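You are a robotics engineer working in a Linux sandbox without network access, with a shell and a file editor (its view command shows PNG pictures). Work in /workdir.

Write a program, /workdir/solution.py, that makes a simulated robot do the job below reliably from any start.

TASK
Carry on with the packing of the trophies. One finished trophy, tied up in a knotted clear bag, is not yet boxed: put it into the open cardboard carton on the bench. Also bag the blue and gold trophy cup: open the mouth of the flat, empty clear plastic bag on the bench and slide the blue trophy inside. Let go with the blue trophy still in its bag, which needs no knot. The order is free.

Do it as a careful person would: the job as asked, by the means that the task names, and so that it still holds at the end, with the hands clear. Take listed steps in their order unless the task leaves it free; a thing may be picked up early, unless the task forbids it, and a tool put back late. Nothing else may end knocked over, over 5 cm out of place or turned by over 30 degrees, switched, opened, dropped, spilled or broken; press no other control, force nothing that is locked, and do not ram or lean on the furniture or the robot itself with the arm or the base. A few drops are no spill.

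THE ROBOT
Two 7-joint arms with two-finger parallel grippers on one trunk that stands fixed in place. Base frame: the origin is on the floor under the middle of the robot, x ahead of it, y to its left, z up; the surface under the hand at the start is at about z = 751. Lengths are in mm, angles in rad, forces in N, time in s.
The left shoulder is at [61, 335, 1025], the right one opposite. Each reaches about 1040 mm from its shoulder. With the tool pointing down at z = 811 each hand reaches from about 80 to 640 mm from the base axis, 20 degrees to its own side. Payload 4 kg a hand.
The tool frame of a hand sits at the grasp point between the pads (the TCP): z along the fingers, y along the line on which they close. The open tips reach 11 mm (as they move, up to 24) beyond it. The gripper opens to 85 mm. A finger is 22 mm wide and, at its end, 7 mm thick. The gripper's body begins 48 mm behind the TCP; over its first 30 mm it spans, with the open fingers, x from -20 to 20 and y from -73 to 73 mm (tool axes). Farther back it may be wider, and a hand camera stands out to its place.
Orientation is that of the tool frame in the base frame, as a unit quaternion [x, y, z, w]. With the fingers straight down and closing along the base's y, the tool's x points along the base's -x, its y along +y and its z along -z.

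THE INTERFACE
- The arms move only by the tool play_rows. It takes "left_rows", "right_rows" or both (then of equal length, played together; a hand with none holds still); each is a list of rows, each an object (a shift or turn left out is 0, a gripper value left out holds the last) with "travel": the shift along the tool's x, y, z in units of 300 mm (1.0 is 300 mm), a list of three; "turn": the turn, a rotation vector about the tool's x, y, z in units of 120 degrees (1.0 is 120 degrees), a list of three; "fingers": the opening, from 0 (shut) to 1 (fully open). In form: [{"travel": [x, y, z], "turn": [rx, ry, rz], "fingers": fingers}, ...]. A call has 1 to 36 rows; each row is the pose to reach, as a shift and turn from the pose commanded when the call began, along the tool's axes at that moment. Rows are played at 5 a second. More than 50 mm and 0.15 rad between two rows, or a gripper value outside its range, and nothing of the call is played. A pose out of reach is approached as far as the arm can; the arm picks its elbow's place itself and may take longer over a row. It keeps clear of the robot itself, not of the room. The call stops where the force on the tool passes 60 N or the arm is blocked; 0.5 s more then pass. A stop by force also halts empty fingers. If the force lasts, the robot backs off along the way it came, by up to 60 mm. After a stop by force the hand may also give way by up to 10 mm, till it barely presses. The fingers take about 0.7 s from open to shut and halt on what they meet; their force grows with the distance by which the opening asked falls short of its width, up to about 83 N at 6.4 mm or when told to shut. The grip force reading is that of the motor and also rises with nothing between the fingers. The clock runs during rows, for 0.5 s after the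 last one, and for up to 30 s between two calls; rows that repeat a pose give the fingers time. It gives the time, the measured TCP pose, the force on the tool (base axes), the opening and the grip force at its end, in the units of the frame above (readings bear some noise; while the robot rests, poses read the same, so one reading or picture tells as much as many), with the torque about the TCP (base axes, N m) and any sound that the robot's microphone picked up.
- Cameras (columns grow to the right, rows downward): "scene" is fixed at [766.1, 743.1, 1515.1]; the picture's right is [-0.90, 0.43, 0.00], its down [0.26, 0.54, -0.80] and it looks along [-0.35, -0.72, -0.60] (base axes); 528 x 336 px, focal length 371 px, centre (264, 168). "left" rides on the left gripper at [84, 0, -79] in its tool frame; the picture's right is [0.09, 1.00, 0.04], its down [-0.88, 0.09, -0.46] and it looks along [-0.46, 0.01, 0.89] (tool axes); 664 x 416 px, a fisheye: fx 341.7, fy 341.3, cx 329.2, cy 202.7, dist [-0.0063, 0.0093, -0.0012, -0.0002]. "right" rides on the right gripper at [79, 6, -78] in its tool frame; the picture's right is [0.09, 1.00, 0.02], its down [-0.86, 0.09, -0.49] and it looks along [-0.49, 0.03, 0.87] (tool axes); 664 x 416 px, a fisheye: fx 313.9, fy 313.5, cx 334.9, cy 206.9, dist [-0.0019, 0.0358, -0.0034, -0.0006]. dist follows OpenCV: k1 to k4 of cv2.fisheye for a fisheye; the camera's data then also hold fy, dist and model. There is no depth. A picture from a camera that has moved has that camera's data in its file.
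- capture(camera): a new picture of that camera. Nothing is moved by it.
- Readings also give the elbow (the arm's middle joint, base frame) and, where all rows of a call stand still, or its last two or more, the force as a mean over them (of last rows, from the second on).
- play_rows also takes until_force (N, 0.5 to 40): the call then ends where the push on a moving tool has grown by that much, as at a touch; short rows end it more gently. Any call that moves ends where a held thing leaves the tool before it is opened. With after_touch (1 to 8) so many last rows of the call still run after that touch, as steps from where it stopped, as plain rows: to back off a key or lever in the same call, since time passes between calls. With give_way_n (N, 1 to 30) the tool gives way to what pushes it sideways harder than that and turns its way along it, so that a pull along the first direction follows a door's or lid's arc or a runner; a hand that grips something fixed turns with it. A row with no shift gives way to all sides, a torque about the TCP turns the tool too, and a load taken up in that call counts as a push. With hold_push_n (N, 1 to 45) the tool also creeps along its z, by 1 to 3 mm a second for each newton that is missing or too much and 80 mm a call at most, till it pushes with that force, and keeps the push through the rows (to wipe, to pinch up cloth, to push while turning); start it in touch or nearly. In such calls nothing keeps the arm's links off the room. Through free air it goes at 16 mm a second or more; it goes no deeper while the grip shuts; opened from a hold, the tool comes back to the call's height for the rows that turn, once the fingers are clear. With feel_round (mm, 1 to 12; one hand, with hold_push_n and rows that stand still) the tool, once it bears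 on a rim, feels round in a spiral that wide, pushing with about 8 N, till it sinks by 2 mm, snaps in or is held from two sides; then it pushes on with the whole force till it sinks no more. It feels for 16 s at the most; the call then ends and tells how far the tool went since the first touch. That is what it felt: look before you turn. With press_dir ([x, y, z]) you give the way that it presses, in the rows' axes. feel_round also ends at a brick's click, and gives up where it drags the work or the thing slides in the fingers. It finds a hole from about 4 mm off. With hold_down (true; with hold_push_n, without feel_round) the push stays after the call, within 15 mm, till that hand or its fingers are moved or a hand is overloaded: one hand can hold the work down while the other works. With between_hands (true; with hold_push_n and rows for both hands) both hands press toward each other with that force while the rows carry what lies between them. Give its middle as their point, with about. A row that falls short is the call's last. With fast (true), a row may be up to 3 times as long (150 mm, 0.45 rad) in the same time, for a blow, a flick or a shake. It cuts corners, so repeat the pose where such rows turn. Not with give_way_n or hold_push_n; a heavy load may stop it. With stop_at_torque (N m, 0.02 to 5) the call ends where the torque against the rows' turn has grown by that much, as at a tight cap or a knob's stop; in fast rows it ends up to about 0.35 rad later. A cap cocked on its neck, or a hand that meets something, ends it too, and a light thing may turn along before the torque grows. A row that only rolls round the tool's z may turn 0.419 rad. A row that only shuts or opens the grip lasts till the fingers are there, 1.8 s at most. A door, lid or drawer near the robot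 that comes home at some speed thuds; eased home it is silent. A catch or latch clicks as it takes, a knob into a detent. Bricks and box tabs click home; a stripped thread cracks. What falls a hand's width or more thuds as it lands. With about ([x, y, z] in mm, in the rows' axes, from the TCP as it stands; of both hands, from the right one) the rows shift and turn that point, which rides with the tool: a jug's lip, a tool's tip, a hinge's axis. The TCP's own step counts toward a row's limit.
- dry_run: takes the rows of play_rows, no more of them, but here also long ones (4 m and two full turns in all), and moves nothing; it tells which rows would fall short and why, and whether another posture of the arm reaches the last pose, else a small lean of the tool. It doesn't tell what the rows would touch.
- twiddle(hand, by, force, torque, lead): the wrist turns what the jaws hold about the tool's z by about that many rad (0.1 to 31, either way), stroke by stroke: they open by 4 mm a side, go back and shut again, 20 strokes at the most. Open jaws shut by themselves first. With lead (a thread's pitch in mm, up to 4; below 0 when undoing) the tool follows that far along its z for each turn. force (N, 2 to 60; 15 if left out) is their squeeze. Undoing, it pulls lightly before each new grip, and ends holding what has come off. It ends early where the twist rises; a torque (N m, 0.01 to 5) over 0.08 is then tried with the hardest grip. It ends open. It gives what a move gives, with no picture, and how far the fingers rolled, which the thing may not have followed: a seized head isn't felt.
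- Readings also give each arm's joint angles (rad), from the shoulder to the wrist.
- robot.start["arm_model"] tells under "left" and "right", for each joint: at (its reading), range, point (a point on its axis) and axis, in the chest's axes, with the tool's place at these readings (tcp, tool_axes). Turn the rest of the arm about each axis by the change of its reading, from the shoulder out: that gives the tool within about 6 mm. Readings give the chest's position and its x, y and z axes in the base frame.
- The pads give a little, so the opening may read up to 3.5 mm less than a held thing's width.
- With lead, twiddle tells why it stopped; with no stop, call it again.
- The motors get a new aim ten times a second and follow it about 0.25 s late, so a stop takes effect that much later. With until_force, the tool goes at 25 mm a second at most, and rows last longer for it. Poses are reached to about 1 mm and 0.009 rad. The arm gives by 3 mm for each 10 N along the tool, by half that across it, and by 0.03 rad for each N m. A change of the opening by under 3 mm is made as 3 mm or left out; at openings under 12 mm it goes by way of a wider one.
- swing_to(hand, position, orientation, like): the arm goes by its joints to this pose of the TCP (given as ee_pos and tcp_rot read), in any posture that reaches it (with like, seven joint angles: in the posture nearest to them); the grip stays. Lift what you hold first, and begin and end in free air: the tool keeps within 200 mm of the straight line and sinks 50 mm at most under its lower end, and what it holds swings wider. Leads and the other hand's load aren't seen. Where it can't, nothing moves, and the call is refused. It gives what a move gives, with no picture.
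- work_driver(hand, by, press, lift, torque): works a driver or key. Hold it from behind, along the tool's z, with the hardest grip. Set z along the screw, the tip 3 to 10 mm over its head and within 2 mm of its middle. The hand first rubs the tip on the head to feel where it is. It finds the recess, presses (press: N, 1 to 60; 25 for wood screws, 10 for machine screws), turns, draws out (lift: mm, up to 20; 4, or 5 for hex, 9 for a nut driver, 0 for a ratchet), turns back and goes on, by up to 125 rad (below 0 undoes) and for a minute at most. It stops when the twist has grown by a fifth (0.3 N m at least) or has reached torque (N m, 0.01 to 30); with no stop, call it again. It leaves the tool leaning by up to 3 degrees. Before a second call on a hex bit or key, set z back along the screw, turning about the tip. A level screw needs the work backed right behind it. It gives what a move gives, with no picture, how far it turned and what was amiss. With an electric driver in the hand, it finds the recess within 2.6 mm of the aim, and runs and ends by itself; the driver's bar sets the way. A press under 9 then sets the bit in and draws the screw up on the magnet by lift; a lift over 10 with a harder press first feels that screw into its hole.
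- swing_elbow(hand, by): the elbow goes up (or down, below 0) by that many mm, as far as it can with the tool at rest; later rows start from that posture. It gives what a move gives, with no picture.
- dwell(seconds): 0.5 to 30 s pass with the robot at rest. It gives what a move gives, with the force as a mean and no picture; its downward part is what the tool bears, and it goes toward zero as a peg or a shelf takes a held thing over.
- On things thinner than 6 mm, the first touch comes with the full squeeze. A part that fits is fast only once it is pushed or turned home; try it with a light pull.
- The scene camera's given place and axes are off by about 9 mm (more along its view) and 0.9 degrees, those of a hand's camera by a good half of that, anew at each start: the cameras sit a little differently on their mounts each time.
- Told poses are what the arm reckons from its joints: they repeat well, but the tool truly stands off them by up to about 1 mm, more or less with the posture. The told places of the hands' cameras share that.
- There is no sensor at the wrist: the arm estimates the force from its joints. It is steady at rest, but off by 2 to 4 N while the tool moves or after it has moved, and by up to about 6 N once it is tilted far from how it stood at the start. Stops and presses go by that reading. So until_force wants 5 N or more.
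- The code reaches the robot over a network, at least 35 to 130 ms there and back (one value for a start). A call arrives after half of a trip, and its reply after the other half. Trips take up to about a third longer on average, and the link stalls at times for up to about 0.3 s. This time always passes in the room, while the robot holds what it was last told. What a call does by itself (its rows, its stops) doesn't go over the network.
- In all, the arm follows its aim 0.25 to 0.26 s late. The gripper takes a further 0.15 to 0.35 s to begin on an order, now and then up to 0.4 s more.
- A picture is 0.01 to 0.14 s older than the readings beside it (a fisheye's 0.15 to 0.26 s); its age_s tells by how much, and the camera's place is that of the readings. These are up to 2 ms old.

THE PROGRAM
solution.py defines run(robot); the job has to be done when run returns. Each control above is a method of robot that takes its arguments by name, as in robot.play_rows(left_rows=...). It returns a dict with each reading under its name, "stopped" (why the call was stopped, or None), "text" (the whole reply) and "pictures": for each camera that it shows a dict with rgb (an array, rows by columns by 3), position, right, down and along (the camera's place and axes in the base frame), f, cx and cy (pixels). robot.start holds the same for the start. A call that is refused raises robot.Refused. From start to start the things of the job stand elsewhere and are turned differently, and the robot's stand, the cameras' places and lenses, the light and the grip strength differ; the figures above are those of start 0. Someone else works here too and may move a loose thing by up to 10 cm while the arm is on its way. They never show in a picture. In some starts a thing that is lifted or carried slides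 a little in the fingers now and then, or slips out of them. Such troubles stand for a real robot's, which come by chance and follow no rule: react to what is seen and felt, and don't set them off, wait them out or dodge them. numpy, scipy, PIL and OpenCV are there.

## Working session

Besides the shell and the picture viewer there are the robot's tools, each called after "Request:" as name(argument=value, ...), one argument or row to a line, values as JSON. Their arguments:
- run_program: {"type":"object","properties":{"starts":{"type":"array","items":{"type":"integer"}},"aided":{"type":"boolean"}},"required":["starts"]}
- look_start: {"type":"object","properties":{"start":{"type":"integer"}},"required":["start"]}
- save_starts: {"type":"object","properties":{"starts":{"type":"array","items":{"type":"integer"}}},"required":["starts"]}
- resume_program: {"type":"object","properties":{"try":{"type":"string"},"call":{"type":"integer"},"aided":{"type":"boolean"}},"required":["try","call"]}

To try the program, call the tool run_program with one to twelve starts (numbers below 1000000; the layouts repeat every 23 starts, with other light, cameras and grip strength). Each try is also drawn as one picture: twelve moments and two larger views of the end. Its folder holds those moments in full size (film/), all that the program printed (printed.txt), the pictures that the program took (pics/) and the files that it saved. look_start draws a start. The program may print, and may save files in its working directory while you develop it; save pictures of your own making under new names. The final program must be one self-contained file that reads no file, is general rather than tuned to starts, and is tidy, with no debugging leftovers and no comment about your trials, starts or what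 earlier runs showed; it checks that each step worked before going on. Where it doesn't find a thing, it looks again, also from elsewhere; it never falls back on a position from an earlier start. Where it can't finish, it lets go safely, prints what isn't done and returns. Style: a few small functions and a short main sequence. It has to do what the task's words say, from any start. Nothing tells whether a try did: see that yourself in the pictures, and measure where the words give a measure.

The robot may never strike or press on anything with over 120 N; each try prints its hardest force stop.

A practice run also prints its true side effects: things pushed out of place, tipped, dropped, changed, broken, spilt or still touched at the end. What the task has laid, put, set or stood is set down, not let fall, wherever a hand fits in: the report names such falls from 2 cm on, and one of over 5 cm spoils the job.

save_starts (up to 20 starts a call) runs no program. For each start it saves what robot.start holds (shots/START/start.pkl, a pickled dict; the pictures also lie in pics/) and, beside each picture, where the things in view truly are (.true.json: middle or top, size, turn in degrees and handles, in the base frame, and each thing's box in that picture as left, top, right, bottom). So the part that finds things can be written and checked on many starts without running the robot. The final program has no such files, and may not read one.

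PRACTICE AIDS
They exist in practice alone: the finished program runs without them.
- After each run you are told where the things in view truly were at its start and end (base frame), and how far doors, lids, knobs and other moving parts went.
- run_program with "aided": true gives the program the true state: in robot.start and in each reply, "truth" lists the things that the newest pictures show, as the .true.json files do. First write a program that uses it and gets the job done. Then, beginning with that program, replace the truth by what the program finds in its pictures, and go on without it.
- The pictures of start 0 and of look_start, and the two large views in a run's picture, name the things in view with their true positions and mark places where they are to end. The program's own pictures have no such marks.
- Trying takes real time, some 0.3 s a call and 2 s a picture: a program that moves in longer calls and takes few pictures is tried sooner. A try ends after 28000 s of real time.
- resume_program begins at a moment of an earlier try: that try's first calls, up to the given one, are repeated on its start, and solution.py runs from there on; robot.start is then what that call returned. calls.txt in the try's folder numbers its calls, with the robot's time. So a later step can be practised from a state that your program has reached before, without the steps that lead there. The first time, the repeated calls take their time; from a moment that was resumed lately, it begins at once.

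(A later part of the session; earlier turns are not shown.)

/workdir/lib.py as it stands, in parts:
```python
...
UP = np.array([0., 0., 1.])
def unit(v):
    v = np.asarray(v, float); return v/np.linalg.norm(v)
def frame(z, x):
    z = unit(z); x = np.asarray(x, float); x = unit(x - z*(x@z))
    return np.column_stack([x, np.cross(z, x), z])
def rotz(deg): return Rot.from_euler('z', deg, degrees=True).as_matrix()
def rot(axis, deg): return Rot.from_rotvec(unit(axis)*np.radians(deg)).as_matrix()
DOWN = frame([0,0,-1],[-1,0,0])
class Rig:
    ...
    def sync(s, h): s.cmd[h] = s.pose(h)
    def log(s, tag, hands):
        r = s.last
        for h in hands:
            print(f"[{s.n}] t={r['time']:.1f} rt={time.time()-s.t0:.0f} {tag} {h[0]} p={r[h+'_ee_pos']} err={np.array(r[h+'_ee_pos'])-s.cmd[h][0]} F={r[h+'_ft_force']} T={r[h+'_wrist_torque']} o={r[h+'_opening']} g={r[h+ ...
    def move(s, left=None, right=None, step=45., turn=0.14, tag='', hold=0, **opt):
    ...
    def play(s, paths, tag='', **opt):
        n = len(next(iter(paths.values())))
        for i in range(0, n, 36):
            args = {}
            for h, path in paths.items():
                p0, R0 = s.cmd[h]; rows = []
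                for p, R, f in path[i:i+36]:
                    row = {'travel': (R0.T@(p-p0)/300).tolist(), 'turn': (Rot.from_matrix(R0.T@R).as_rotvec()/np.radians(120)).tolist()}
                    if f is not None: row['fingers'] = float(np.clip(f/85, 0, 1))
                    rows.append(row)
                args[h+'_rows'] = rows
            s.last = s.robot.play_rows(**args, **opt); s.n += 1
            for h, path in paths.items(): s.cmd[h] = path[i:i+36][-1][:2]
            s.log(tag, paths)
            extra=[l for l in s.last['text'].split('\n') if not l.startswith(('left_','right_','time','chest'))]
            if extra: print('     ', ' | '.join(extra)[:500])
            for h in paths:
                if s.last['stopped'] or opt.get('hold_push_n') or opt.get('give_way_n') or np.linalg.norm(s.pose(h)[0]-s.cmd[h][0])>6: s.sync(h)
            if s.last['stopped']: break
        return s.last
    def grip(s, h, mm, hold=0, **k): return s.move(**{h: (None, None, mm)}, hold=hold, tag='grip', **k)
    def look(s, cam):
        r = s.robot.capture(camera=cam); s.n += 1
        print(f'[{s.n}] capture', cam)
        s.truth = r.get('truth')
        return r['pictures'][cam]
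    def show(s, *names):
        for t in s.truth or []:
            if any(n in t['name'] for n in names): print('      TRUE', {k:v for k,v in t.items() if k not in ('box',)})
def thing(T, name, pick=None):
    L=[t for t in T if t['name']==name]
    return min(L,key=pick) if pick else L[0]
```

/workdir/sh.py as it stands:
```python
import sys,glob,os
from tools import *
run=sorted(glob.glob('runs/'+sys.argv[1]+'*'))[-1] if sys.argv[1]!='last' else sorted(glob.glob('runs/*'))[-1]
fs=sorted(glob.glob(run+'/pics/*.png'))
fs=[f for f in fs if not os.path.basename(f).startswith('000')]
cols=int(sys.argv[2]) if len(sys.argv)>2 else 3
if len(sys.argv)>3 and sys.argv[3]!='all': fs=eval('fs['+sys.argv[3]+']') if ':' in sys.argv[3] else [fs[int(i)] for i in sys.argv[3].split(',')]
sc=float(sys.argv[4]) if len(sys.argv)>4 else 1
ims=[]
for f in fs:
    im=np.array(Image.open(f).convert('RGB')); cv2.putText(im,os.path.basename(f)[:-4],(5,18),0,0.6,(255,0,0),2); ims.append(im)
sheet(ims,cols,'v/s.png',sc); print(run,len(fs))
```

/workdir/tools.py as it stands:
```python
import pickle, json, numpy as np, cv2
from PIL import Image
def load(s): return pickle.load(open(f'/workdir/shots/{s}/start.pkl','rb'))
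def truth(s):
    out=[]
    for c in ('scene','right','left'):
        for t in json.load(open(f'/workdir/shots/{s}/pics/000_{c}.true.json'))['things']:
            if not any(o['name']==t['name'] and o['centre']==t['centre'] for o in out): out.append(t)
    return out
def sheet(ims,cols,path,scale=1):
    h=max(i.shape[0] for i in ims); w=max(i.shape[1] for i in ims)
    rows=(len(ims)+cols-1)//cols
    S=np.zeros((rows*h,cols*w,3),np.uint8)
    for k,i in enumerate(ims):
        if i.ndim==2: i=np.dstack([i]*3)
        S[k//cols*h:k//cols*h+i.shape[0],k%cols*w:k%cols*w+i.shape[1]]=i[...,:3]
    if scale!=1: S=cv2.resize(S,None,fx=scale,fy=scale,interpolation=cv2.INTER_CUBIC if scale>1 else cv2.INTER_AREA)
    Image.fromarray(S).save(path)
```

View /workdir/v/s.png

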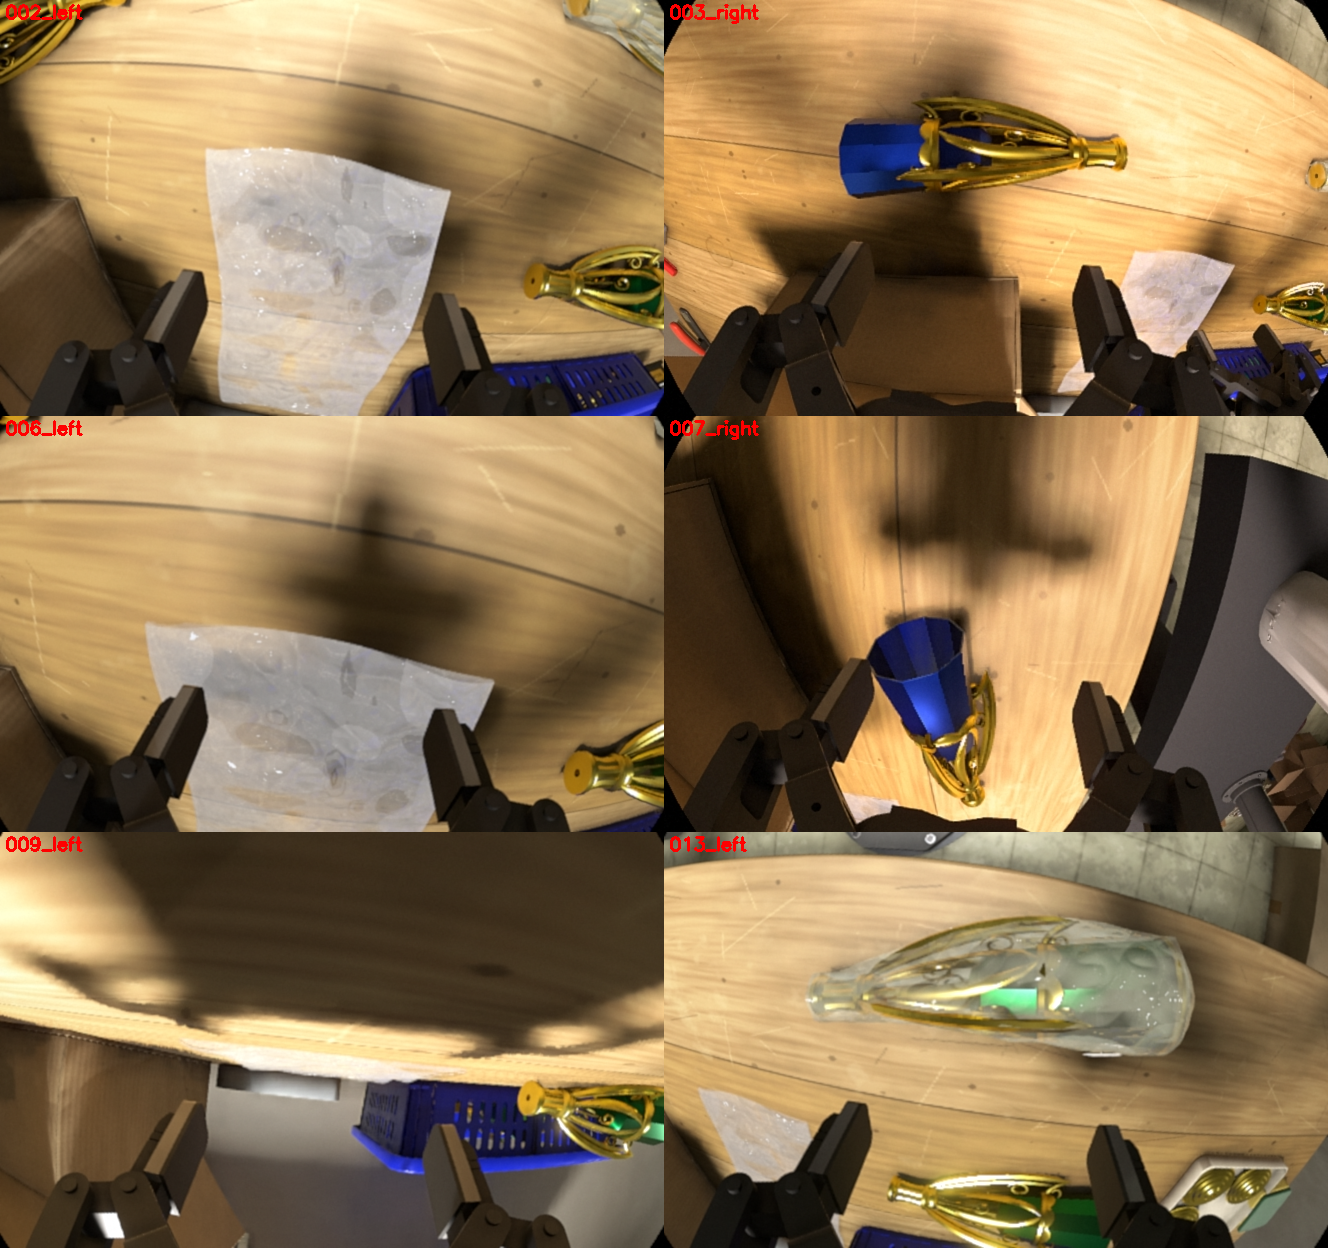

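```bash
cd /workdir; sed -i "s/('left_','right_','time','chest')/('left_','right_','time','chest','left joints','right joints')/" lib.py; cat > e2.py <<'E'
def run(robot):
    g = Rig(robot); T = robot.start['truth']
    zt = thing(T,'packing carton')['foot_top_z'][0]
    C = np.array(thing(T,'clear plastic bag')['corners']); m = (C[1]+C[2])/2; m[2]=zt
    a = unit((C[0]+C[3]-C[1]-C[2])*[1,1,0]); b=np.cross(UP,a)
    R = frame(-UP, -b)
    q = m+a*25
    g.move(left=(q+[0,0,60], R, 30), right=([380,-60,1000], rot([0,1,0],-30)@DOWN))
    g.move(right=(m+[-130,-30,80], rot([0,1,0],-30)@DOWN))
    g.move(left=(q+[0,0,35], R))
    g.look('right')
    g.move(left=(q+[0,0,10], R), until_force=6, step=2)
    g.look('right');g.look('left')
    g.grip('left',0,hold=3)
    g.look('right');g.look('left')
    for h in (50,80,110,140):
        g.move(left=(q+[0,0,h], R), step=15)
        g.look('right'); g.show('plastic')
    g.look('left'); g.look('scene')
E
cat lib.py e2.py > solution.py
```

```text
(no output)
```

Request:
run_program(
  starts=[0],
  aided=true,
)

```text
start 0: the program ran to its end; ended at 18 s after 20 calls; force stops 0; side effects: stock cup lies mostly off the cloth; picture: runs/004_start0/film.png
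truly, at the start (base frame, mm): knotted trophy pack middle [357.0, 290.0, 775.0], turned 10.0 degrees; packing carton middle [704.0, -302.0, 822.0], turned -83.0 degrees; trophy cup middle [397.0, -217.0, 783.0], turned 104.0 degrees; clear plastic bag middle [660.0, 24.0, 753.0]; packing carton near flap middle [512.0, -327.0, 944.0], turned to 140.3 degrees (shut 0.0, open 140.0); packing carton left flap middle [680.0, -118.0, 952.0], turned to 125.1 degrees (shut 0.0, open 125.0); trophy cup middle [584.0, 314.0, 783.0], turned -104.0 degrees
truly, at the end (base frame, mm): knotted trophy pack middle [357.0, 290.0, 775.0], turned 10.0 degrees; packing carton middle [704.0, -302.0, 822.0], turned -83.0 degrees; trophy cup middle [397.0, -217.0, 783.0], turned 104.0 degrees; clear plastic bag middle [660.0, 15.0, 753.0]; packing carton left flap middle [680.0, -118.0, 952.0], turned to 125.1 degrees (shut 0.0, open 125.0); packing carton near flap middle [512.0, -327.0, 944.0], turned to 140.3 degrees (shut 0.0, open 140.0); trophy cup middle [584.0, 314.0, 783.0], turned -104.0 degrees; bagged trophy middle [640.0, -308.0, 788.0]; trophy cup middle [833.0, 188.0, 792.0], turned 157.0 degrees; bagged trophy middle [768.0, -292.0, 788.0]; weighing tray middle [922.0, -42.0, 771.0], turned -4.0 degrees; shallow crate middle [845.0, 305.0, 803.0], turned -4.0 degrees; trophy cup middle [847.0, 304.0, 791.0], turned -14.0 degrees
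truly, parts that move: packing carton near flap turns from 0 (shut) to 140 (open) degrees: 140.3 at the start, 140.3 to 140.3 on the way, 140.3 at the end; packing carton left flap turns from 0 (shut) to 125 (open) degrees: 125.1 at the start, 125.1 to 125.1 on the way, 125.1 at the end
=85.3 g=0.1 stop=None
[2] t=4.3 rt=3  r p=[380.1, -54.7, 985.6] err=[  5.1 -55.7 154.6] F=[2.6, -0.2, -0.1] T=[0.05, 0.44, -0.05] o=85.3 g=0.2 stop=None
      right hand out of reach, approached as far as the arm can: row 1 (row 1: joint 1 at its end (1 is at the shoulder); short by 29.0 mm and 0.0 rad)
[3] t=5.0 rt=4  l p=[530.1, 29.0, 786.4] err=[ 0.2 -0.3  0.4] F=[0.0, 1.4, -1.2] T=[-0.1, 0.06, -0.07] o=30.4 g=0.1 stop=None
[4] capture right
[5] t=7.0 rt=10  l p=[530.2, 28.8, 776.5] err=[ 0.3 -0.5 15.5] F=[1.4, 0.6, 0.8] T=[0.04, 0.14, 0.02] o=30.4 g=0.1 stop=stopped in row 7 (left hand): the force on the tool changed by as much as was asked; the commanded pose now lies on the row's line, as far along as the tool got
      stopped in row 7 (left hand): the force on the tool changed by as much as was asked; the commanded pose now lies on the row's line, as far along as the tool got
[6] capture right
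[7] capture left
[8] t=13.3 rt=28 grip l p=[529.7, 28.9, 776.9] err=[-0.5  0.1  0.4] F=[1.0, 0.9, 3.0] T=[-0.11, 0.09, -0.1] o=0.5 g=0.1 stop=None
[9] capture right
[10] capture left
[11] t=14.4 rt=31  l p=[528.9, 29.7, 801.8] err=[-1.   0.4  0.8] F=[-0.2, 1.0, -0.4] T=[-0.03, 0.03, -0.06] o=0.5 g=0.2 stop=None
[12] capture right
      TRUE {'name': 'clear plastic bag', 'centre': [660.0, 15.0, 753.0], 'corners': [[518.0, 112.0, 752.0], [492.0, -46.0, 752.0], [800.0, -91.0, 754.0], [827.0, 67.0, 755.0]], 'top_z': 760.0}
[13] t=15.5 rt=33  l p=[529.3, 29.6, 831.4] err=[-0.6  0.3  0.4] F=[0.4, 0.3, -0.5] T=[-0.02, 0.07, -0.18] o=0.5 g=0.0 stop=None
[14] capture right
      TRUE {'name': 'clear plastic bag', 'centre': [660.0, 15.0, 753.0], 'corners': [[518.0, 112.0, 752.0], [492.0, -46.0, 752.0], [800.0, -91.0, 754.0], [827.0, 67.0, 755.0]], 'top_z': 760.0}
[15] t=16.5 rt=34  l p=[529.7, 29.7, 861.3] err=[-0.2  0.4  0.3] F=[-0.2, 2.3, 0.4] T=[-0.25, 0.08, -0.18] o=0.5 g=0.0 stop=None
[16] capture right
      TRUE {'name': 'clear plastic bag', 'centre': [660.0, 15.0, 753.0], 'corners': [[518.0, 112.0, 752.0], [492.0, -46.0, 752.0], [800.0, -91.0, 754.0], [827.0, 67.0, 755.0]], 'top_z': 760.0}
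[17] t=17.6 rt=36  l p=[529.6, 30.0, 891.3] err=[-0.3  0.7  0.3] F=[1.6, 1.0, -0.2] T=[-0.17, 0.38, -0.06] o=0.5 g=0.1 stop=None
[18] capture right
      TRUE {'name': 'clear plastic bag', 'centre': [660.0, 15.0, 753.0], 'corners': [[518.0, 112.0, 752.0], [492.0, -46.0, 752.0], [800.0, -91.0, 754.0], [827.0, 67.0, 755.0]], 'top_z': 760.0}
[19] capture left
[20] capture scene
```

```bash
cd /workdir; python3 sh.py last 3
```

```text
runs/004_start0 11
```

View /workdir/v/s.png

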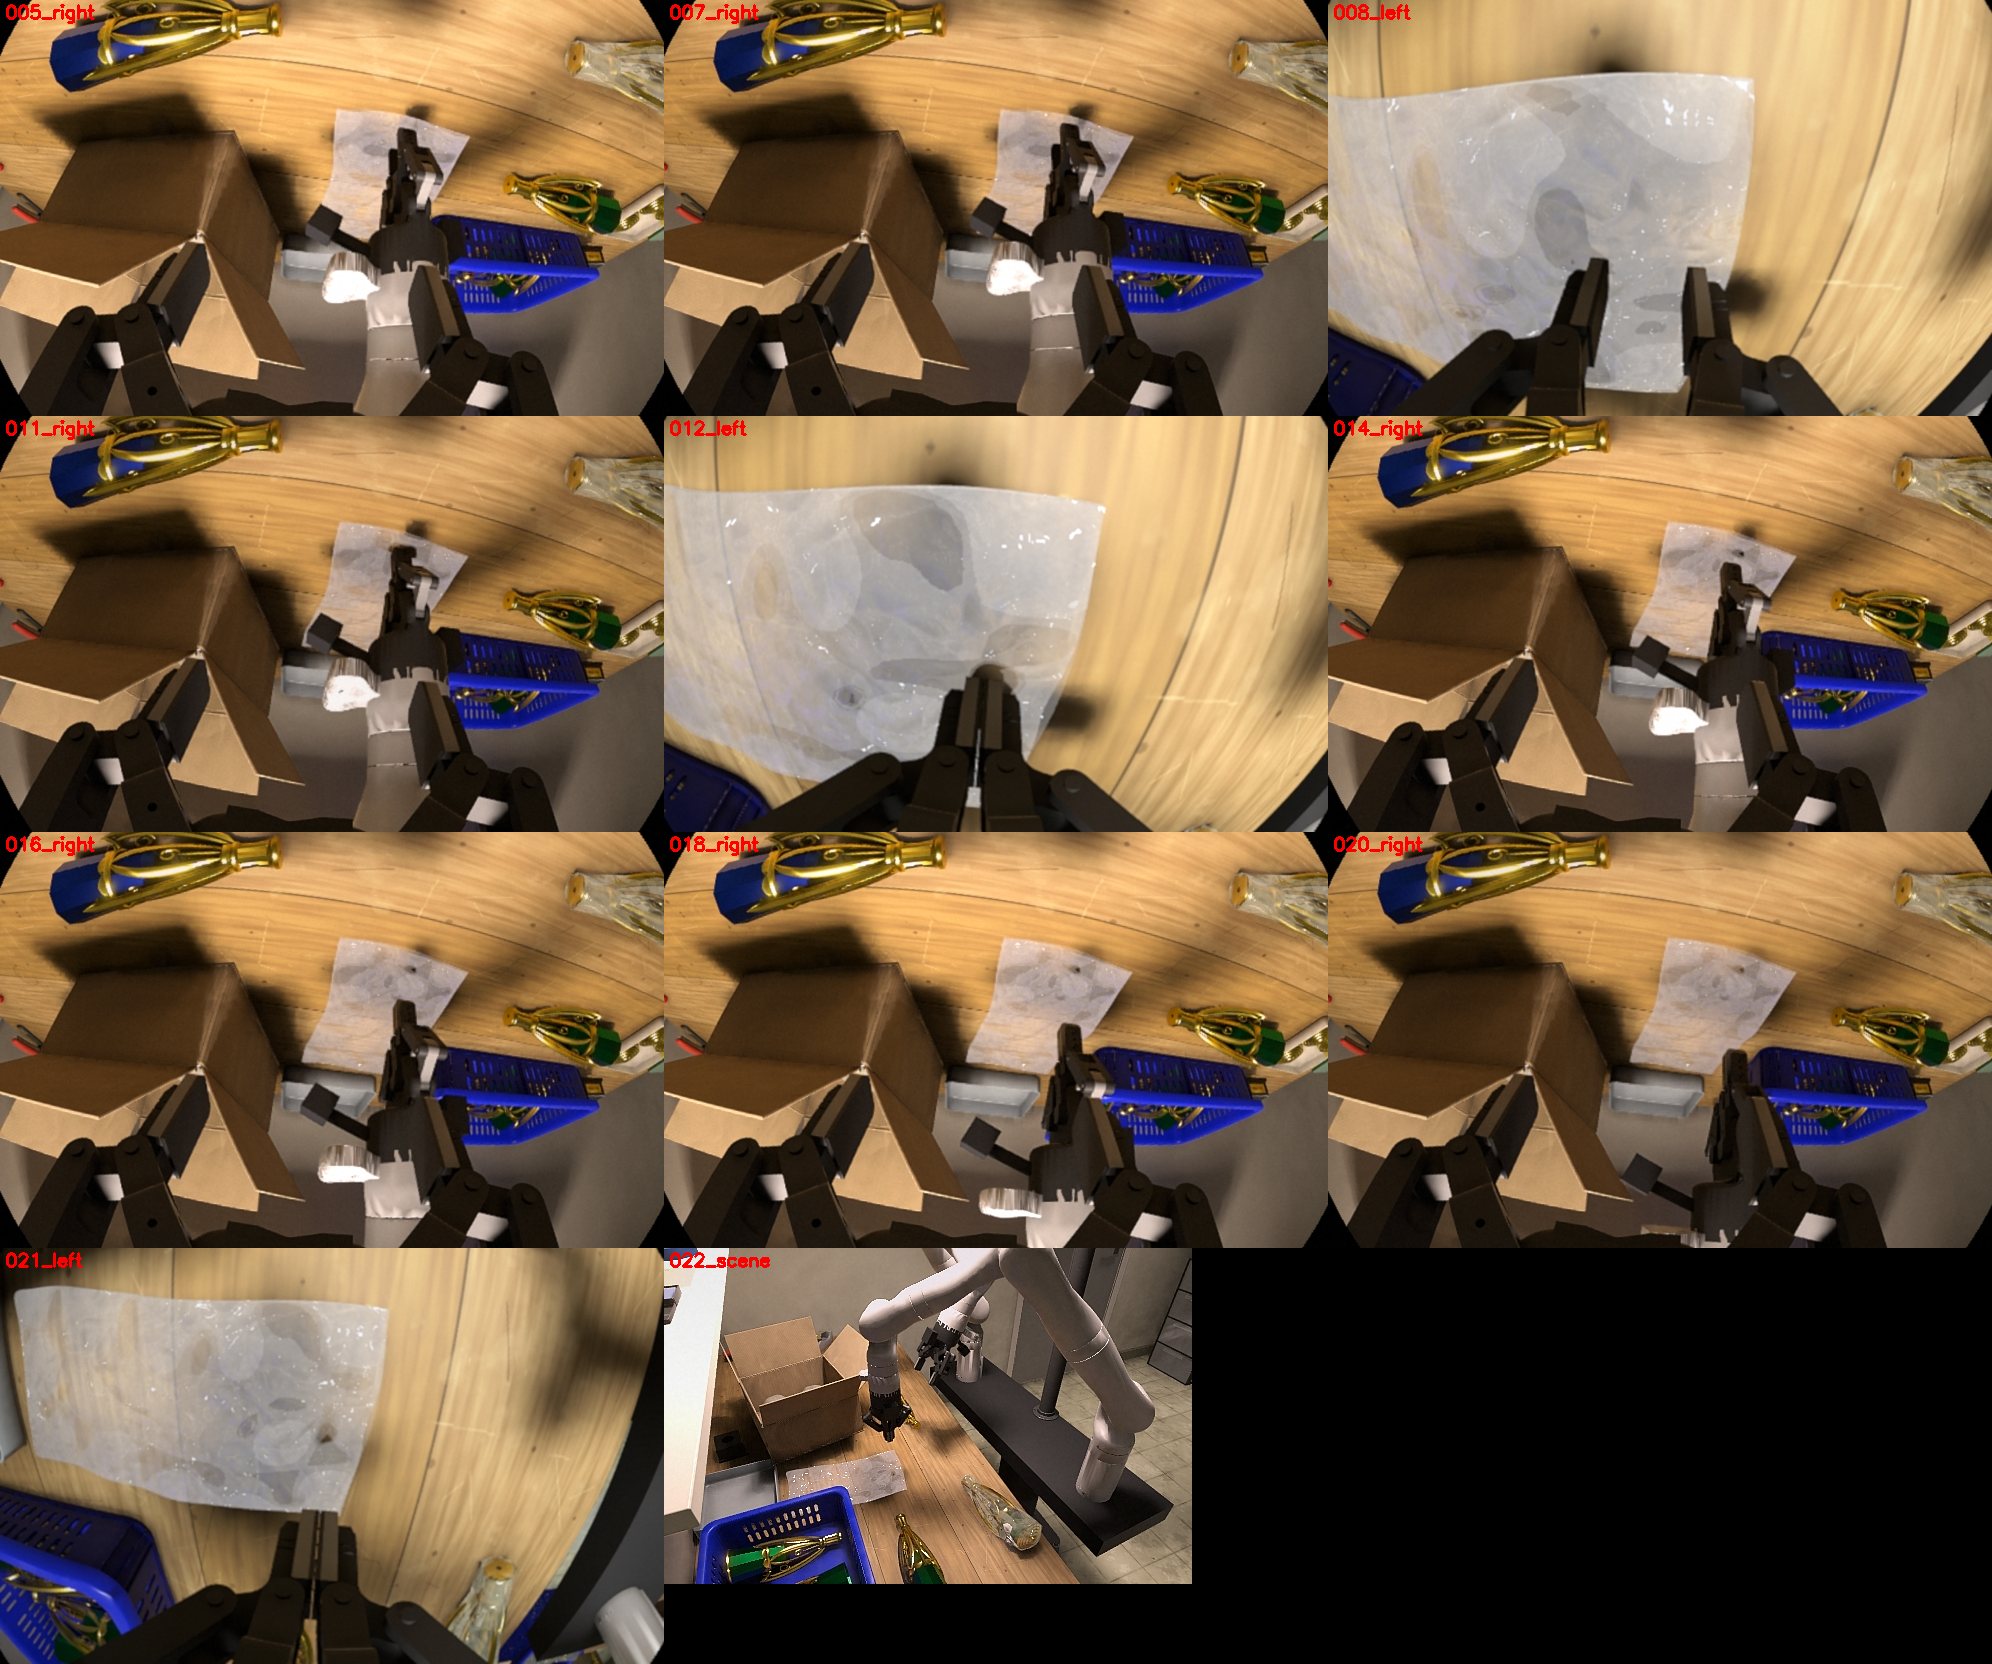

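```bash
cd /workdir; cat > kin.py <<'E'
class Chain:
    def __init__(s, start, side):
        m = start['arm_model'][side]
        A = np.array(start['chest axes']).T; o = np.array(start['chest position'])
        s.at = np.array(m['at']); s.lim = np.array(m['range'])
        s.pt = np.array(m['point'])@A.T+o; s.ax = np.array([unit(a) for a in m['axis']])@A.T
        s.tcp = A@np.array(m['tcp'])+o; s.R = Rot.from_quat(start[side+'_tcp_rot']).as_matrix()
    def fk(s, q):
        Rs = Rot.from_rotvec(s.ax*(np.asarray(q)-s.at)[:, None]).as_matrix()
        R = np.eye(3); t = np.zeros(3); P = []; W = []
        for i in range(7):
            P.append(R@s.pt[i]+t); W.append(R@s.ax[i])
            t = t+R@(s.pt[i]-Rs[i]@s.pt[i]); R = R@Rs[i]
        return R@s.tcp+t, R@s.R, np.array(P), np.array(W)
    def ik(s, p, R, q0, pull=None, it=60):
        q = np.array(q0, float)
        for i in range(it):
            pp, RR, P, W = s.fk(q)
            e = np.r_[(p-pp)/300, Rot.from_matrix(R@RR.T).as_rotvec()]
            J = np.vstack([np.cross(W, pp-P).T/300, W.T])
            Ji = J.T@np.linalg.inv(J@J.T+1e-3*np.eye(6))
            d = Ji@e
            if pull is not None and i<it-15: d += (np.eye(7)-Ji@J)@(pull-q)*0.3
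            elif np.abs(e).max()<1e-4: break
            q = np.clip(q+d*min(1, 0.4/np.abs(d).max()), s.lim[:, 0], s.lim[:, 1])
        return q, np.linalg.norm(e)
E
cat > t1.py <<'E'
exec(open('lib.py').read()); exec(open('kin.py').read())
from tools import *
np.set_printoptions(precision=2)
for s in range(23):
    d=load(s); print(s,d['left_joint angles'],d['right_joint angles'], d['left_tcp_rot'], d['chest position'])
d=load(0)
for h in ('left','right'):
    c=Chain(d,h); print(c.fk(np.zeros(7)))
print(Chain(d,'left').fk([0.386, 0.745, -0.349, 1.389, 0.272, 1.054, 2.358])[:2])
E
python3 t1.py
```

```text
0 [0.255, 0.342, -0.398, 1.227, 0.131, 1.595, 2.513] [2.278, -0.433, 1.403, 1.346, 0.445, 1.843, 2.375] [0.0, 1.0, 0.0, 0.001] [0.1, -0.0, 1024.7]
1 [0.663, 0.222, -0.014, 1.058, 0.003, 1.862, 2.468] [0.539, 0.084, -0.026, 1.22, 0.0, 1.834, 2.574] [0.001, 1.0, 0.0, 0.0] [-0.1, -0.1, 1024.8]
2 [0.499, 0.012, -0.009, 1.333, 0.0, 1.796, 2.635] [0.529, 0.03, 0.026, 1.206, -0.002, 1.904, 2.639] [0.0, 1.0, 0.0, 0.0] [-0.1, 0.2, 1024.8]
3 [0.586, 0.127, -0.012, 1.161, 0.002, 1.854, 2.543] [2.129, -0.335, 1.424, 1.347, 0.346, 1.831, 2.52] [0.0, 1.0, 0.0, 0.0] [0.0, 0.0, 1024.6]
4 [0.44, 0.005, -0.07, 1.426, 0.0, 1.709, 2.63] [0.48, 0.009, -0.035, 1.422, 0.0, 1.71, 2.627] [-0.001, 1.0, -0.001, 0.0] [0.1, 0.0, 1024.8]
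5 [0.546, 0.141, -0.096, 1.302, 0.014, 1.698, 2.501] [1.26, -0.133, 0.696, 1.386, 0.089, 1.857, 2.599] [0.0, 1.0, 0.0, 0.001] [-0.1, 0.1, 1024.8]
6 [0.639, 0.208, -0.052, 1.204, 0.009, 1.728, 2.452] [2.265, -0.463, 1.36, 1.389, 0.469, 1.826, 2.34] [-0.001, 1.0, -0.001, -0.001] [0.1, 0.0, 1024.7]
7 [0.552, 0.48, -0.134, 0.717, 0.07, 1.946, 2.494] [1.963, -0.417, 1.185, 1.386, 0.403, 1.897, 2.473] [-0.001, 1.0, 0.001, 0.002] [-0.1, 0.1, 1024.7]
8 [0.572, 0.124, -0.019, 1.14, 0.002, 1.878, 2.55] [0.557, 0.103, -0.037, 1.26, 0.003, 1.778, 2.55] [0.0, 1.0, 0.0, 0.0] [-0.1, -0.0, 1024.9]
9 [0.054, 0.349, -0.625, 1.389, 0.202, 1.466, 2.47] [-0.314, 0.133, -0.696, 1.337, 0.086, 1.702, 2.775] [0.0, 1.0, -0.001, 0.001] [0.1, -0.0, 1024.7]
10 [0.391, 0.052, -0.157, 1.257, 0.009, 1.833, 2.601] [0.456, 0.131, -0.157, 1.086, 0.021, 1.927, 2.539] [0.002, 1.0, 0.0, 0.0] [-0.0, 0.0, 1024.9]
11 [0.56, 0.084, -0.024, 1.393, 0.002, 1.667, 2.559] [0.541, 0.059, -0.012, 1.304, 0.002, 1.777, 2.59] [0.001, 1.0, 0.0, -0.001] [-0.0, -0.0, 1024.7]
12 [-0.021, 0.337, -0.681, 1.45, 0.211, 1.428, 2.478] [-0.686, 0.353, -1.381, 1.489, 0.347, 1.581, 2.463] [-0.001, 1.0, -0.001, 0.0] [0.1, 0.1, 1024.8]
13 [0.625, 0.147, -0.012, 1.325, 0.002, 1.67, 2.505] [0.614, 0.007, 0.101, 1.395, 0.002, 1.738, 2.632] [0.0, 1.0, 0.001, 0.0] [-0.1, -0.1, 1024.9]
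14 [0.641, 0.161, 0.012, 1.173, -0.003, 1.806, 2.513] [0.7, -0.019, 0.206, 1.37, 0.003, 1.791, 2.651] [0.0, 1.0, -0.001, 0.0] [0.1, 0.0, 1024.7]
15 [0.817, 0.377, 0.084, 0.778, -0.033, 1.986, 2.389] [1.414, -0.136, 1.117, 1.424, 0.124, 1.775, 2.866] [0.001, 1.0, 0.0, 0.0] [0.0, 0.0, 1024.7]
16 [0.696, 0.26, -0.031, 1.129, 0.009, 1.754, 2.419] [-0.963, 0.534, -1.929, 1.417, 0.525, 1.88, 2.3] [0.002, 1.0, 0.001, -0.001] [0.1, -0.0, 1024.5]
17 [0.644, 0.511, -0.026, 0.747, 0.014, 1.883, 2.478] [2.115, -0.52, 1.23, 1.566, 0.496, 1.74, 2.302] [0.0, 1.0, 0.0, 0.0] [-0.0, -0.1, 1025.0]
18 [0.398, 0.394, -0.284, 1.192, 0.106, 1.569, 2.48] [-0.661, 0.351, -1.339, 1.538, 0.34, 1.524, 2.463] [0.001, 1.0, -0.001, 0.0] [0.1, -0.1, 1024.8]
19 [0.508, 0.094, -0.08, 1.264, 0.007, 1.785, 2.555] [0.524, 0.04, -0.012, 1.319, 0.0, 1.78, 2.608] [0.0, 1.0, 0.0, 0.0] [0.3, -0.1, 1024.9]
20 [0.063, 0.319, -0.572, 1.391, 0.175, 1.482, 2.51] [-0.227, 0.232, -0.777, 1.347, 0.162, 1.625, 2.615] [-0.001, 1.0, 0.001, 0.0] [0.0, -0.0, 1024.9]
21 [0.532, 0.136, -0.087, 1.161, 0.012, 1.847, 2.527] [0.623, -0.01, 0.134, 1.318, 0.002, 1.834, 2.655] [0.0, 1.0, 0.0, 0.0] [0.1, -0.1, 1024.8]
22 [0.553, 0.115, -0.063, 1.339, 0.007, 1.686, 2.527] [-0.058, 0.094, -0.363, 1.302, 0.035, 1.747, 2.843] [0.001, 1.0, -0.001, 0.001] [-0.1, -0.2, 1024.9]
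(array([  60.24,  328.55, 2069.33]), array([[-1., -0.,  0.],
       [ 0., -1., -0.],
       [ 0., -0.,  1.]]), array([[  60.1 ,  330.  ,  896.3 ],
       [  60.15,  335.38, 1024.7 ],
       [  60.1 ,  341.75, 1235.09],
       [  60.13,  335.35, 1445.46],
       [  60.13,  329.04, 1653.88],
       [  60.17,  328.78, 1759.83],
       [  60.21,  328.61, 1927.33]]), array([[ 0.,  0., -1.],
       [-0.,  1.,  0.],
       [ 0., -0.,  1.],
       [-0.,  1.,  0.],
       [ 0., -0.,  1.],
       [ 0.,  1.,  0.],
       [ 0.,  0.,  1.]]))
(array([  59.88, -328.75, 2069.29]), array([[-1.,  0.,  0.],
       [-0., -1., -0.],
       [ 0., -0.,  1.]]), array([[  60.1 , -330.  ,  896.3 ],
       [  60.1 , -335.39, 1024.7 ],
       [  60.1 , -341.71, 1235.07],
       [  60.09, -335.37, 1445.42],
       [  60.03, -328.98, 1653.85],
       [  60.  , -328.82, 1759.79],
       [  59.94, -328.67, 1927.29]]), array([[ 0.,  0.,  1.],
       [-0.,  1.,  0.],
       [ 0., -0., -1.],
       [-0.,  1.,  0.],
       [ 0.,  0., -1.],
       [ 0.,  1.,  0.],
       [ 0.,  0., -1.]]))
(array([515.3 ,  30.89, 872.21]), array([[-1.,  0.,  0.],
       [ 0.,  1.,  0.],
       [-0.,  0., -1.]]))
```

```bash
cd /workdir; cat kin.py >> lib.py; cat >> lib.py <<'E'
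OUT = frame([0,0,-1],[1,0,0])
def aim(yaw, pitch, roll=0):
    "tool pointing along yaw, pitch deg below level, camera on top"
    return rotz(yaw)@rot([0,1,0],pitch-90)@OUT@rotz(roll)
def swing(g, h, p, R, seed=None):
    c = Chain(g.robot.start, h) if 'arm_model' in g.robot.start else None
    p=np.array(p,float)
    if seed is None:
        sg = 1 if h=='right' else -1
        w = p-R[:,2]*310
        seed = np.array([sg*np.arctan2(w[1]+330*sg, w[0]-60), .4, 0, 1.5, 0, 1.2, 0])
    q, e = c.ik(p, R, seed, pull=np.array(seed))
    try:
        g.last = g.robot.swing_to(hand=h, position=p.tolist(), orientation=Rot.from_matrix(R).as_quat().tolist(), like=q.tolist())
    except g.robot.Refused as ex:
        print('REFUSED', ex, np.round(q,2).tolist(), e); g.n+=1; return False
    g.n += 1; g.cmd[h]=(p,R); g.log('swing', [h]); print('      like',np.round(q,2).tolist(), round(e,3), 'got', g.last[h+'_joint angles']); g.sync(h)
    return True
def bagframe(T, zt):
    C = np.array(thing(T,'clear plastic bag')['corners']); C=C[np.argsort(C[:,0])]; m = (C[0]+C[1])/2; m[2]=zt
    a = unit((C[2]+C[3]-C[1]-C[0])*[1,1,0]); return m, a, np.cross(UP,a)
E
cat > e3.py <<'E'
def run(robot):
    g = Rig(robot); g.truth = T = robot.start['truth']
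    zt = thing(T,'packing carton')['foot_top_z'][0]
    m,a,b = bagframe(T,zt)
    swing(g,'right',[350,-150,1100],aim(30,70))
    g.move(right=(m+[-150,-120,110], aim(35,30)))
    g.move(right=(m+[-130,-100,70], aim(35,25)))
    for R, op, f, d in ((frame(-UP,-a),50,8,20),(frame(-UP,-b),60,8,40),(frame(-UP,-a),80,15,20)):
        m,a,b = bagframe(g.truth,zt)
        q = m+a*d
        g.move(left=(q+[0,0,60], R, op))
        g.move(left=(q+[0,0,28], R))
        g.move(left=(None,None), hold=5, hold_push_n=f)
        g.grip('left',0,hold=1, hold_push_n=f)
        g.look('right');g.look('left')
        g.move(left=(q+[0,0,100], R), step=15)
        g.look('right'); g.show('plastic')
        g.move(left=(q+[0,0,35], R), step=15)
        g.grip('left',op)
        g.move(left=(q+[0,0,100], R))
        g.look('left')
E
cat lib.py e3.py > solution.py
```

```text
(no output)
```

Request:
run_program(
  starts=[0],
  aided=true,
)

```text
start 0: the program ran to its end; ended at 58 s after 39 calls; force stops 0; side effects: stock cup lies mostly off the cloth; picture: runs/005_start0/film.png
truly, at the start (base frame, mm): knotted trophy pack middle [357.0, 290.0, 775.0], turned 10.0 degrees; packing carton middle [704.0, -302.0, 822.0], turned -83.0 degrees; trophy cup middle [397.0, -217.0, 783.0], turned 104.0 degrees; clear plastic bag middle [660.0, 24.0, 753.0]; packing carton near flap middle [512.0, -327.0, 944.0], turned to 140.3 degrees (shut 0.0, open 140.0); packing carton left flap middle [680.0, -118.0, 952.0], turned to 125.1 degrees (shut 0.0, open 125.0); trophy cup middle [584.0, 314.0, 783.0], turned -104.0 degrees
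truly, at the end (base frame, mm): knotted trophy pack middle [357.0, 290.0, 775.0], turned 10.0 degrees; packing carton middle [704.0, -302.0, 822.0], turned -83.0 degrees; trophy cup middle [397.0, -217.0, 783.0], turned 104.0 degrees; clear plastic bag middle [620.0, 22.0, 761.0]; packing carton left flap middle [680.0, -118.0, 952.0], turned to 125.1 degrees (shut 0.0, open 125.0); packing carton near flap middle [512.0, -327.0, 944.0], turned to 140.3 degrees (shut 0.0, open 140.0); trophy cup middle [584.0, 314.0, 783.0], turned -104.0 degrees; bagged trophy middle [640.0, -308.0, 788.0]; trophy cup middle [833.0, 188.0, 792.0], turned 157.0 degrees; trophy cup middle [641.0, -310.0, 790.0], turned -66.0 degrees; bagged trophy middle [768.0, -292.0, 788.0]; trophy cup middle [768.0, -294.0, 790.0], turned -78.0 degrees; weighing tray middle [922.0, -42.0, 771.0], turned -4.0 degrees; shallow crate middle [845.0, 305.0, 803.0], turned -4.0 degrees; trophy cup middle [847.0, 304.0, 791.0], turned -14.0 degrees
truly, parts that move: packing carton near flap turns from 0 (shut) to 140 (open) degrees: 140.3 at the start, 140.3 to 140.3 on the way, 140.3 at the end; packing carton left flap turns from 0 (shut) to 125 (open) degrees: 125.1 at the start, 125.1 to 125.1 on the way, 125.1 at the end
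=31.4 rt=89  l p=[539.2, 30.5, 774.9] err=[-1.  -0.2 -4.1] F=[0.0, 1.0, -1.4] T=[-0.01, 0.07, -0.08] o=60.3 g=0.0 stop=None
[18] t=33.2 rt=96  l p=[540.1, 30.1, 771.6] err=[-0.1 -0.6 -7.4] F=[-0.7, 2.2, 8.4] T=[-0.02, 0.17, -0.02] o=60.8 g=2.6 stop=None
[19] t=36.1 rt=112 grip l p=[540.6, 30.2, 777.1] err=[0.5 0.1 5.5] F=[1.9, 0.5, 7.4] T=[-0.07, 0.08, -0.01] o=1.6 g=82.6 stop=None
[20] capture right
[21] capture left
[22] t=37.8 rt=124  l p=[539.2, 30.8, 846.6] err=[-1.   0.1 -4.4] F=[1.2, 0.6, 0.3] T=[-0.09, 0.09, -0.03] o=1.6 g=82.5 stop=None
[23] capture right
      TRUE {'name': 'clear plastic bag', 'centre': [619.0, 28.0, 791.0], 'corners': [[763.0, 99.0, 752.0], [499.0, 81.0, 832.0], [495.0, -21.0, 813.0], [752.0, -61.0, 755.0]], 'top_z': 853.0}
[24] t=39.6 rt=134  l p=[538.7, 31.2, 780.6] err=[-1.5  0.5 -5.4] F=[0.3, -0.8, -2.3] T=[0.11, 0.06, -0.08] o=1.6 g=83.1 stop=None
[25] t=41.1 rt=142 grip l p=[538.2, 31.6, 780.9] err=[-2.   0.9 -5.1] F=[-0.3, -0.9, -2.5] T=[0.23, -0.02, -0.12] o=59.5 g=0.0 stop=None
[26] t=42.1 rt=144  l p=[538.1, 31.9, 846.3] err=[-2.1  1.2 -4.7] F=[0.6, 1.1, -1.4] T=[-0.15, 0.15, -0.02] o=60.1 g=0.1 stop=None
[27] capture left
[28] t=45.1 rt=148  l p=[503.3, 34.2, 806.0] err=[-2.2  1.1 -5. ] F=[0.3, -0.1, -0.9] T=[0.1, 0.09, 0.01] o=80.1 g=0.2 stop=None
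[29] t=45.9 rt=150  l p=[503.9, 33.6, 774.7] err=[-1.6  0.5 -4.3] F=[2.0, 0.4, 1.0] T=[-0.09, 0.28, 0.07] o=80.1 g=0.1 stop=None
[30] t=47.6 rt=157  l p=[504.8, 32.4, 765.4] err=[ -0.7  -0.7 -13.6] F=[-2.8, 2.0, 14.7] T=[0.07, -0.16, 0.04] o=80.9 g=6.5 stop=None
[31] t=52.2 rt=186 grip l p=[506.8, 31.2, 776.9] err=[ 2.  -1.2 11.5] F=[-0.3, 2.2, 15.3] T=[-0.39, 0.01, -0.06] o=1.6 g=82.5 stop=None
[32] capture right
[33] capture left
[34] t=53.9 rt=197  l p=[502.8, 35.1, 841.3] err=[-2.7  2.  -9.7] F=[1.0, 0.6, -1.5] T=[0.03, 0.22, -0.01] o=1.6 g=82.8 stop=None
[35] capture right
      TRUE {'name': 'clear plastic bag', 'centre': [603.0, 26.0, 798.0], 'corners': [[729.0, 107.0, 755.0], [488.0, 38.0, 812.0], [511.0, -13.0, 826.0], [736.0, -53.0, 755.0]], 'top_z': 848.0}
[36] t=55.4 rt=206  l p=[505.4, 32.6, 785.3] err=[-0.1 -0.5 -0.7] F=[-1.5, 1.9, 1.6] T=[-0.24, -0.16, -0.1] o=1.6 g=82.7 stop=None
[37] t=56.9 rt=212 grip l p=[505.8, 33.0, 786.0] err=[ 0.3 -0.1  0. ] F=[-0.6, 0.1, 1.0] T=[0.01, -0.08, 0.04] o=80.3 g=0.0 stop=None
[38] t=57.9 rt=213  l p=[505.3, 33.6, 851.8] err=[-0.2  0.5  0.8] F=[2.0, 1.4, 1.5] T=[-0.07, 0.44, -0.05] o=80.3 g=0.1 stop=None
[39] capture left
```

```bash
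cd /workdir; python3 sh.py last 4 all 0.75; head -22 $(ls -d runs/* | tail -1)/printed.txt | cut -c1-220
```

```text
runs/005_start0 12
[1] t=7.7 rt=6 swing r p=[350.0, -150.0, 1099.7] err=[ 0.   0.  -0.3] F=[1.1, -1.7, 1.4] T=[0.35, 0.31, 0.09] o=85.3 g=0.1 stop=None
      like [0.55, -0.18, -0.01, 1.9, 0.01, 1.07, -0.04] 0.0 got [0.557, -0.182, -0.007, 1.906, 0.017, 1.065, -0.047]
[2] t=10.2 rt=8  r p=[352.8, -117.0, 972.7] err=[ -2.2 -28.  111.7] F=[3.6, -1.6, 0.7] T=[0.24, 0.83, 0.18] o=85.3 g=0.1 stop=None
      right hand out of reach, approached as far as the arm can: row 4 (row 4: joint 4 at its end (1 is at the shoulder); short by 32.0 mm and 0.087 rad)
[3] t=11.0 rt=8  r p=[352.8, -117.0, 972.7] err=[-22.2 -48.  151.7] F=[3.6, -1.6, 0.8] T=[0.22, 0.82, 0.2] o=85.3 g=0.1 stop=None
      right hand out of reach, approached as far as the arm can: row 1 (row 1: joint 4 at its end (1 is at the shoulder); short by 40.0 mm and 0.105 rad)
[4] t=13.1 rt=10  l p=[525.2, 29.9, 810.3] err=[ 0.2  0.2 -0.7] F=[0.4, 0.2, 0.8] T=[0.05, 0.1, -0.12] o=50.4 g=0.1 stop=None
[5] t=13.9 rt=11  l p=[524.3, 29.1, 778.5] err=[-0.7 -0.6 -0.5] F=[0.9, 3.0, -0.5] T=[-0.41, 0.14, -0.01] o=50.4 g=0.1 stop=None
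[6] t=15.7 rt=23  l p=[525.8, 28.6, 773.8] err=[ 0.8 -1.1 -5.2] F=[-0.9, 1.8, 8.0] T=[-0.11, 0.04, -0.06] o=50.4 g=1.7 stop=None
[7] t=21.4 rt=56 grip l p=[526.0, 29.1, 776.9] err=[0.2 0.5 3.1] F=[0.7, 2.2, 7.7] T=[-0.29, 0.09, -0.1] o=2.1 g=21.9 stop=None
[8] capture right
[9] capture left
[10] t=23.1 rt=66  l p=[523.9, 29.8, 846.9] err=[-1.1  0.1 -4.1] F=[3.5, 0.6, 0.5] T=[-0.05, 0.66, -0.08] o=2.1 g=22.4 stop=None
[11] capture right
      TRUE {'name': 'clear plastic bag', 'centre': [644.0, 18.0, 794.0], 'corners': [[507.0, 73.0, 791.0], [488.0, -12.0, 814.0], [779.0, -79.0, 756.0], [800.0, 80.0, 755.0]], 'top_z': 842.0}
[12] t=24.8 rt=75  l p=[523.0, 30.1, 781.7] err=[-2.   0.4 -4.3] F=[0.1, 0.3, -0.1] T=[0.16, -0.03, 0.11] o=2.1 g=22.5 stop=None
[13] t=26.5 rt=81 grip l p=[523.2, 30.1, 782.0] err=[-1.8  0.4 -4. ] F=[0.4, 0.3, 0.1] T=[0.16, 0.04, 0.12] o=50.4 g=0.1 stop=None
[14] t=27.5 rt=83  l p=[523.2, 30.1, 847.7] err=[-1.8  0.4 -3.3] F=[0.4, 0.6, -0.9] T=[0.14, 0.13, -0.04] o=50.4 g=0.1 stop=None
[15] capture left
[16] t=30.6 rt=87  l p=[539.4, 31.1, 807.3] err=[-0.8  0.4 -3.7] F=[1.5, 0.5, -0.2] T=[-0.04, 0.21, -0.17] o=60.3 g=0.0 stop=None
[17] t=31.4 rt=89  l p=[539.2, 30.5, 774.9] err=[-1.  -0.2 -4.1] F=[0.0, 1.0, -1.4] T=[-0.01, 0.07, -0.08] o=60.3 g=0.0 stop=None
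[18] t=33.2 rt=96  l p=[540.1, 30.1, 771.6] err=[-0.1 -0.6 -7.4] F=[-0.7, 2.2, 8.4] T=[-0.02, 0.17, -0.02] o=60.8 g=2.6 stop=None
```

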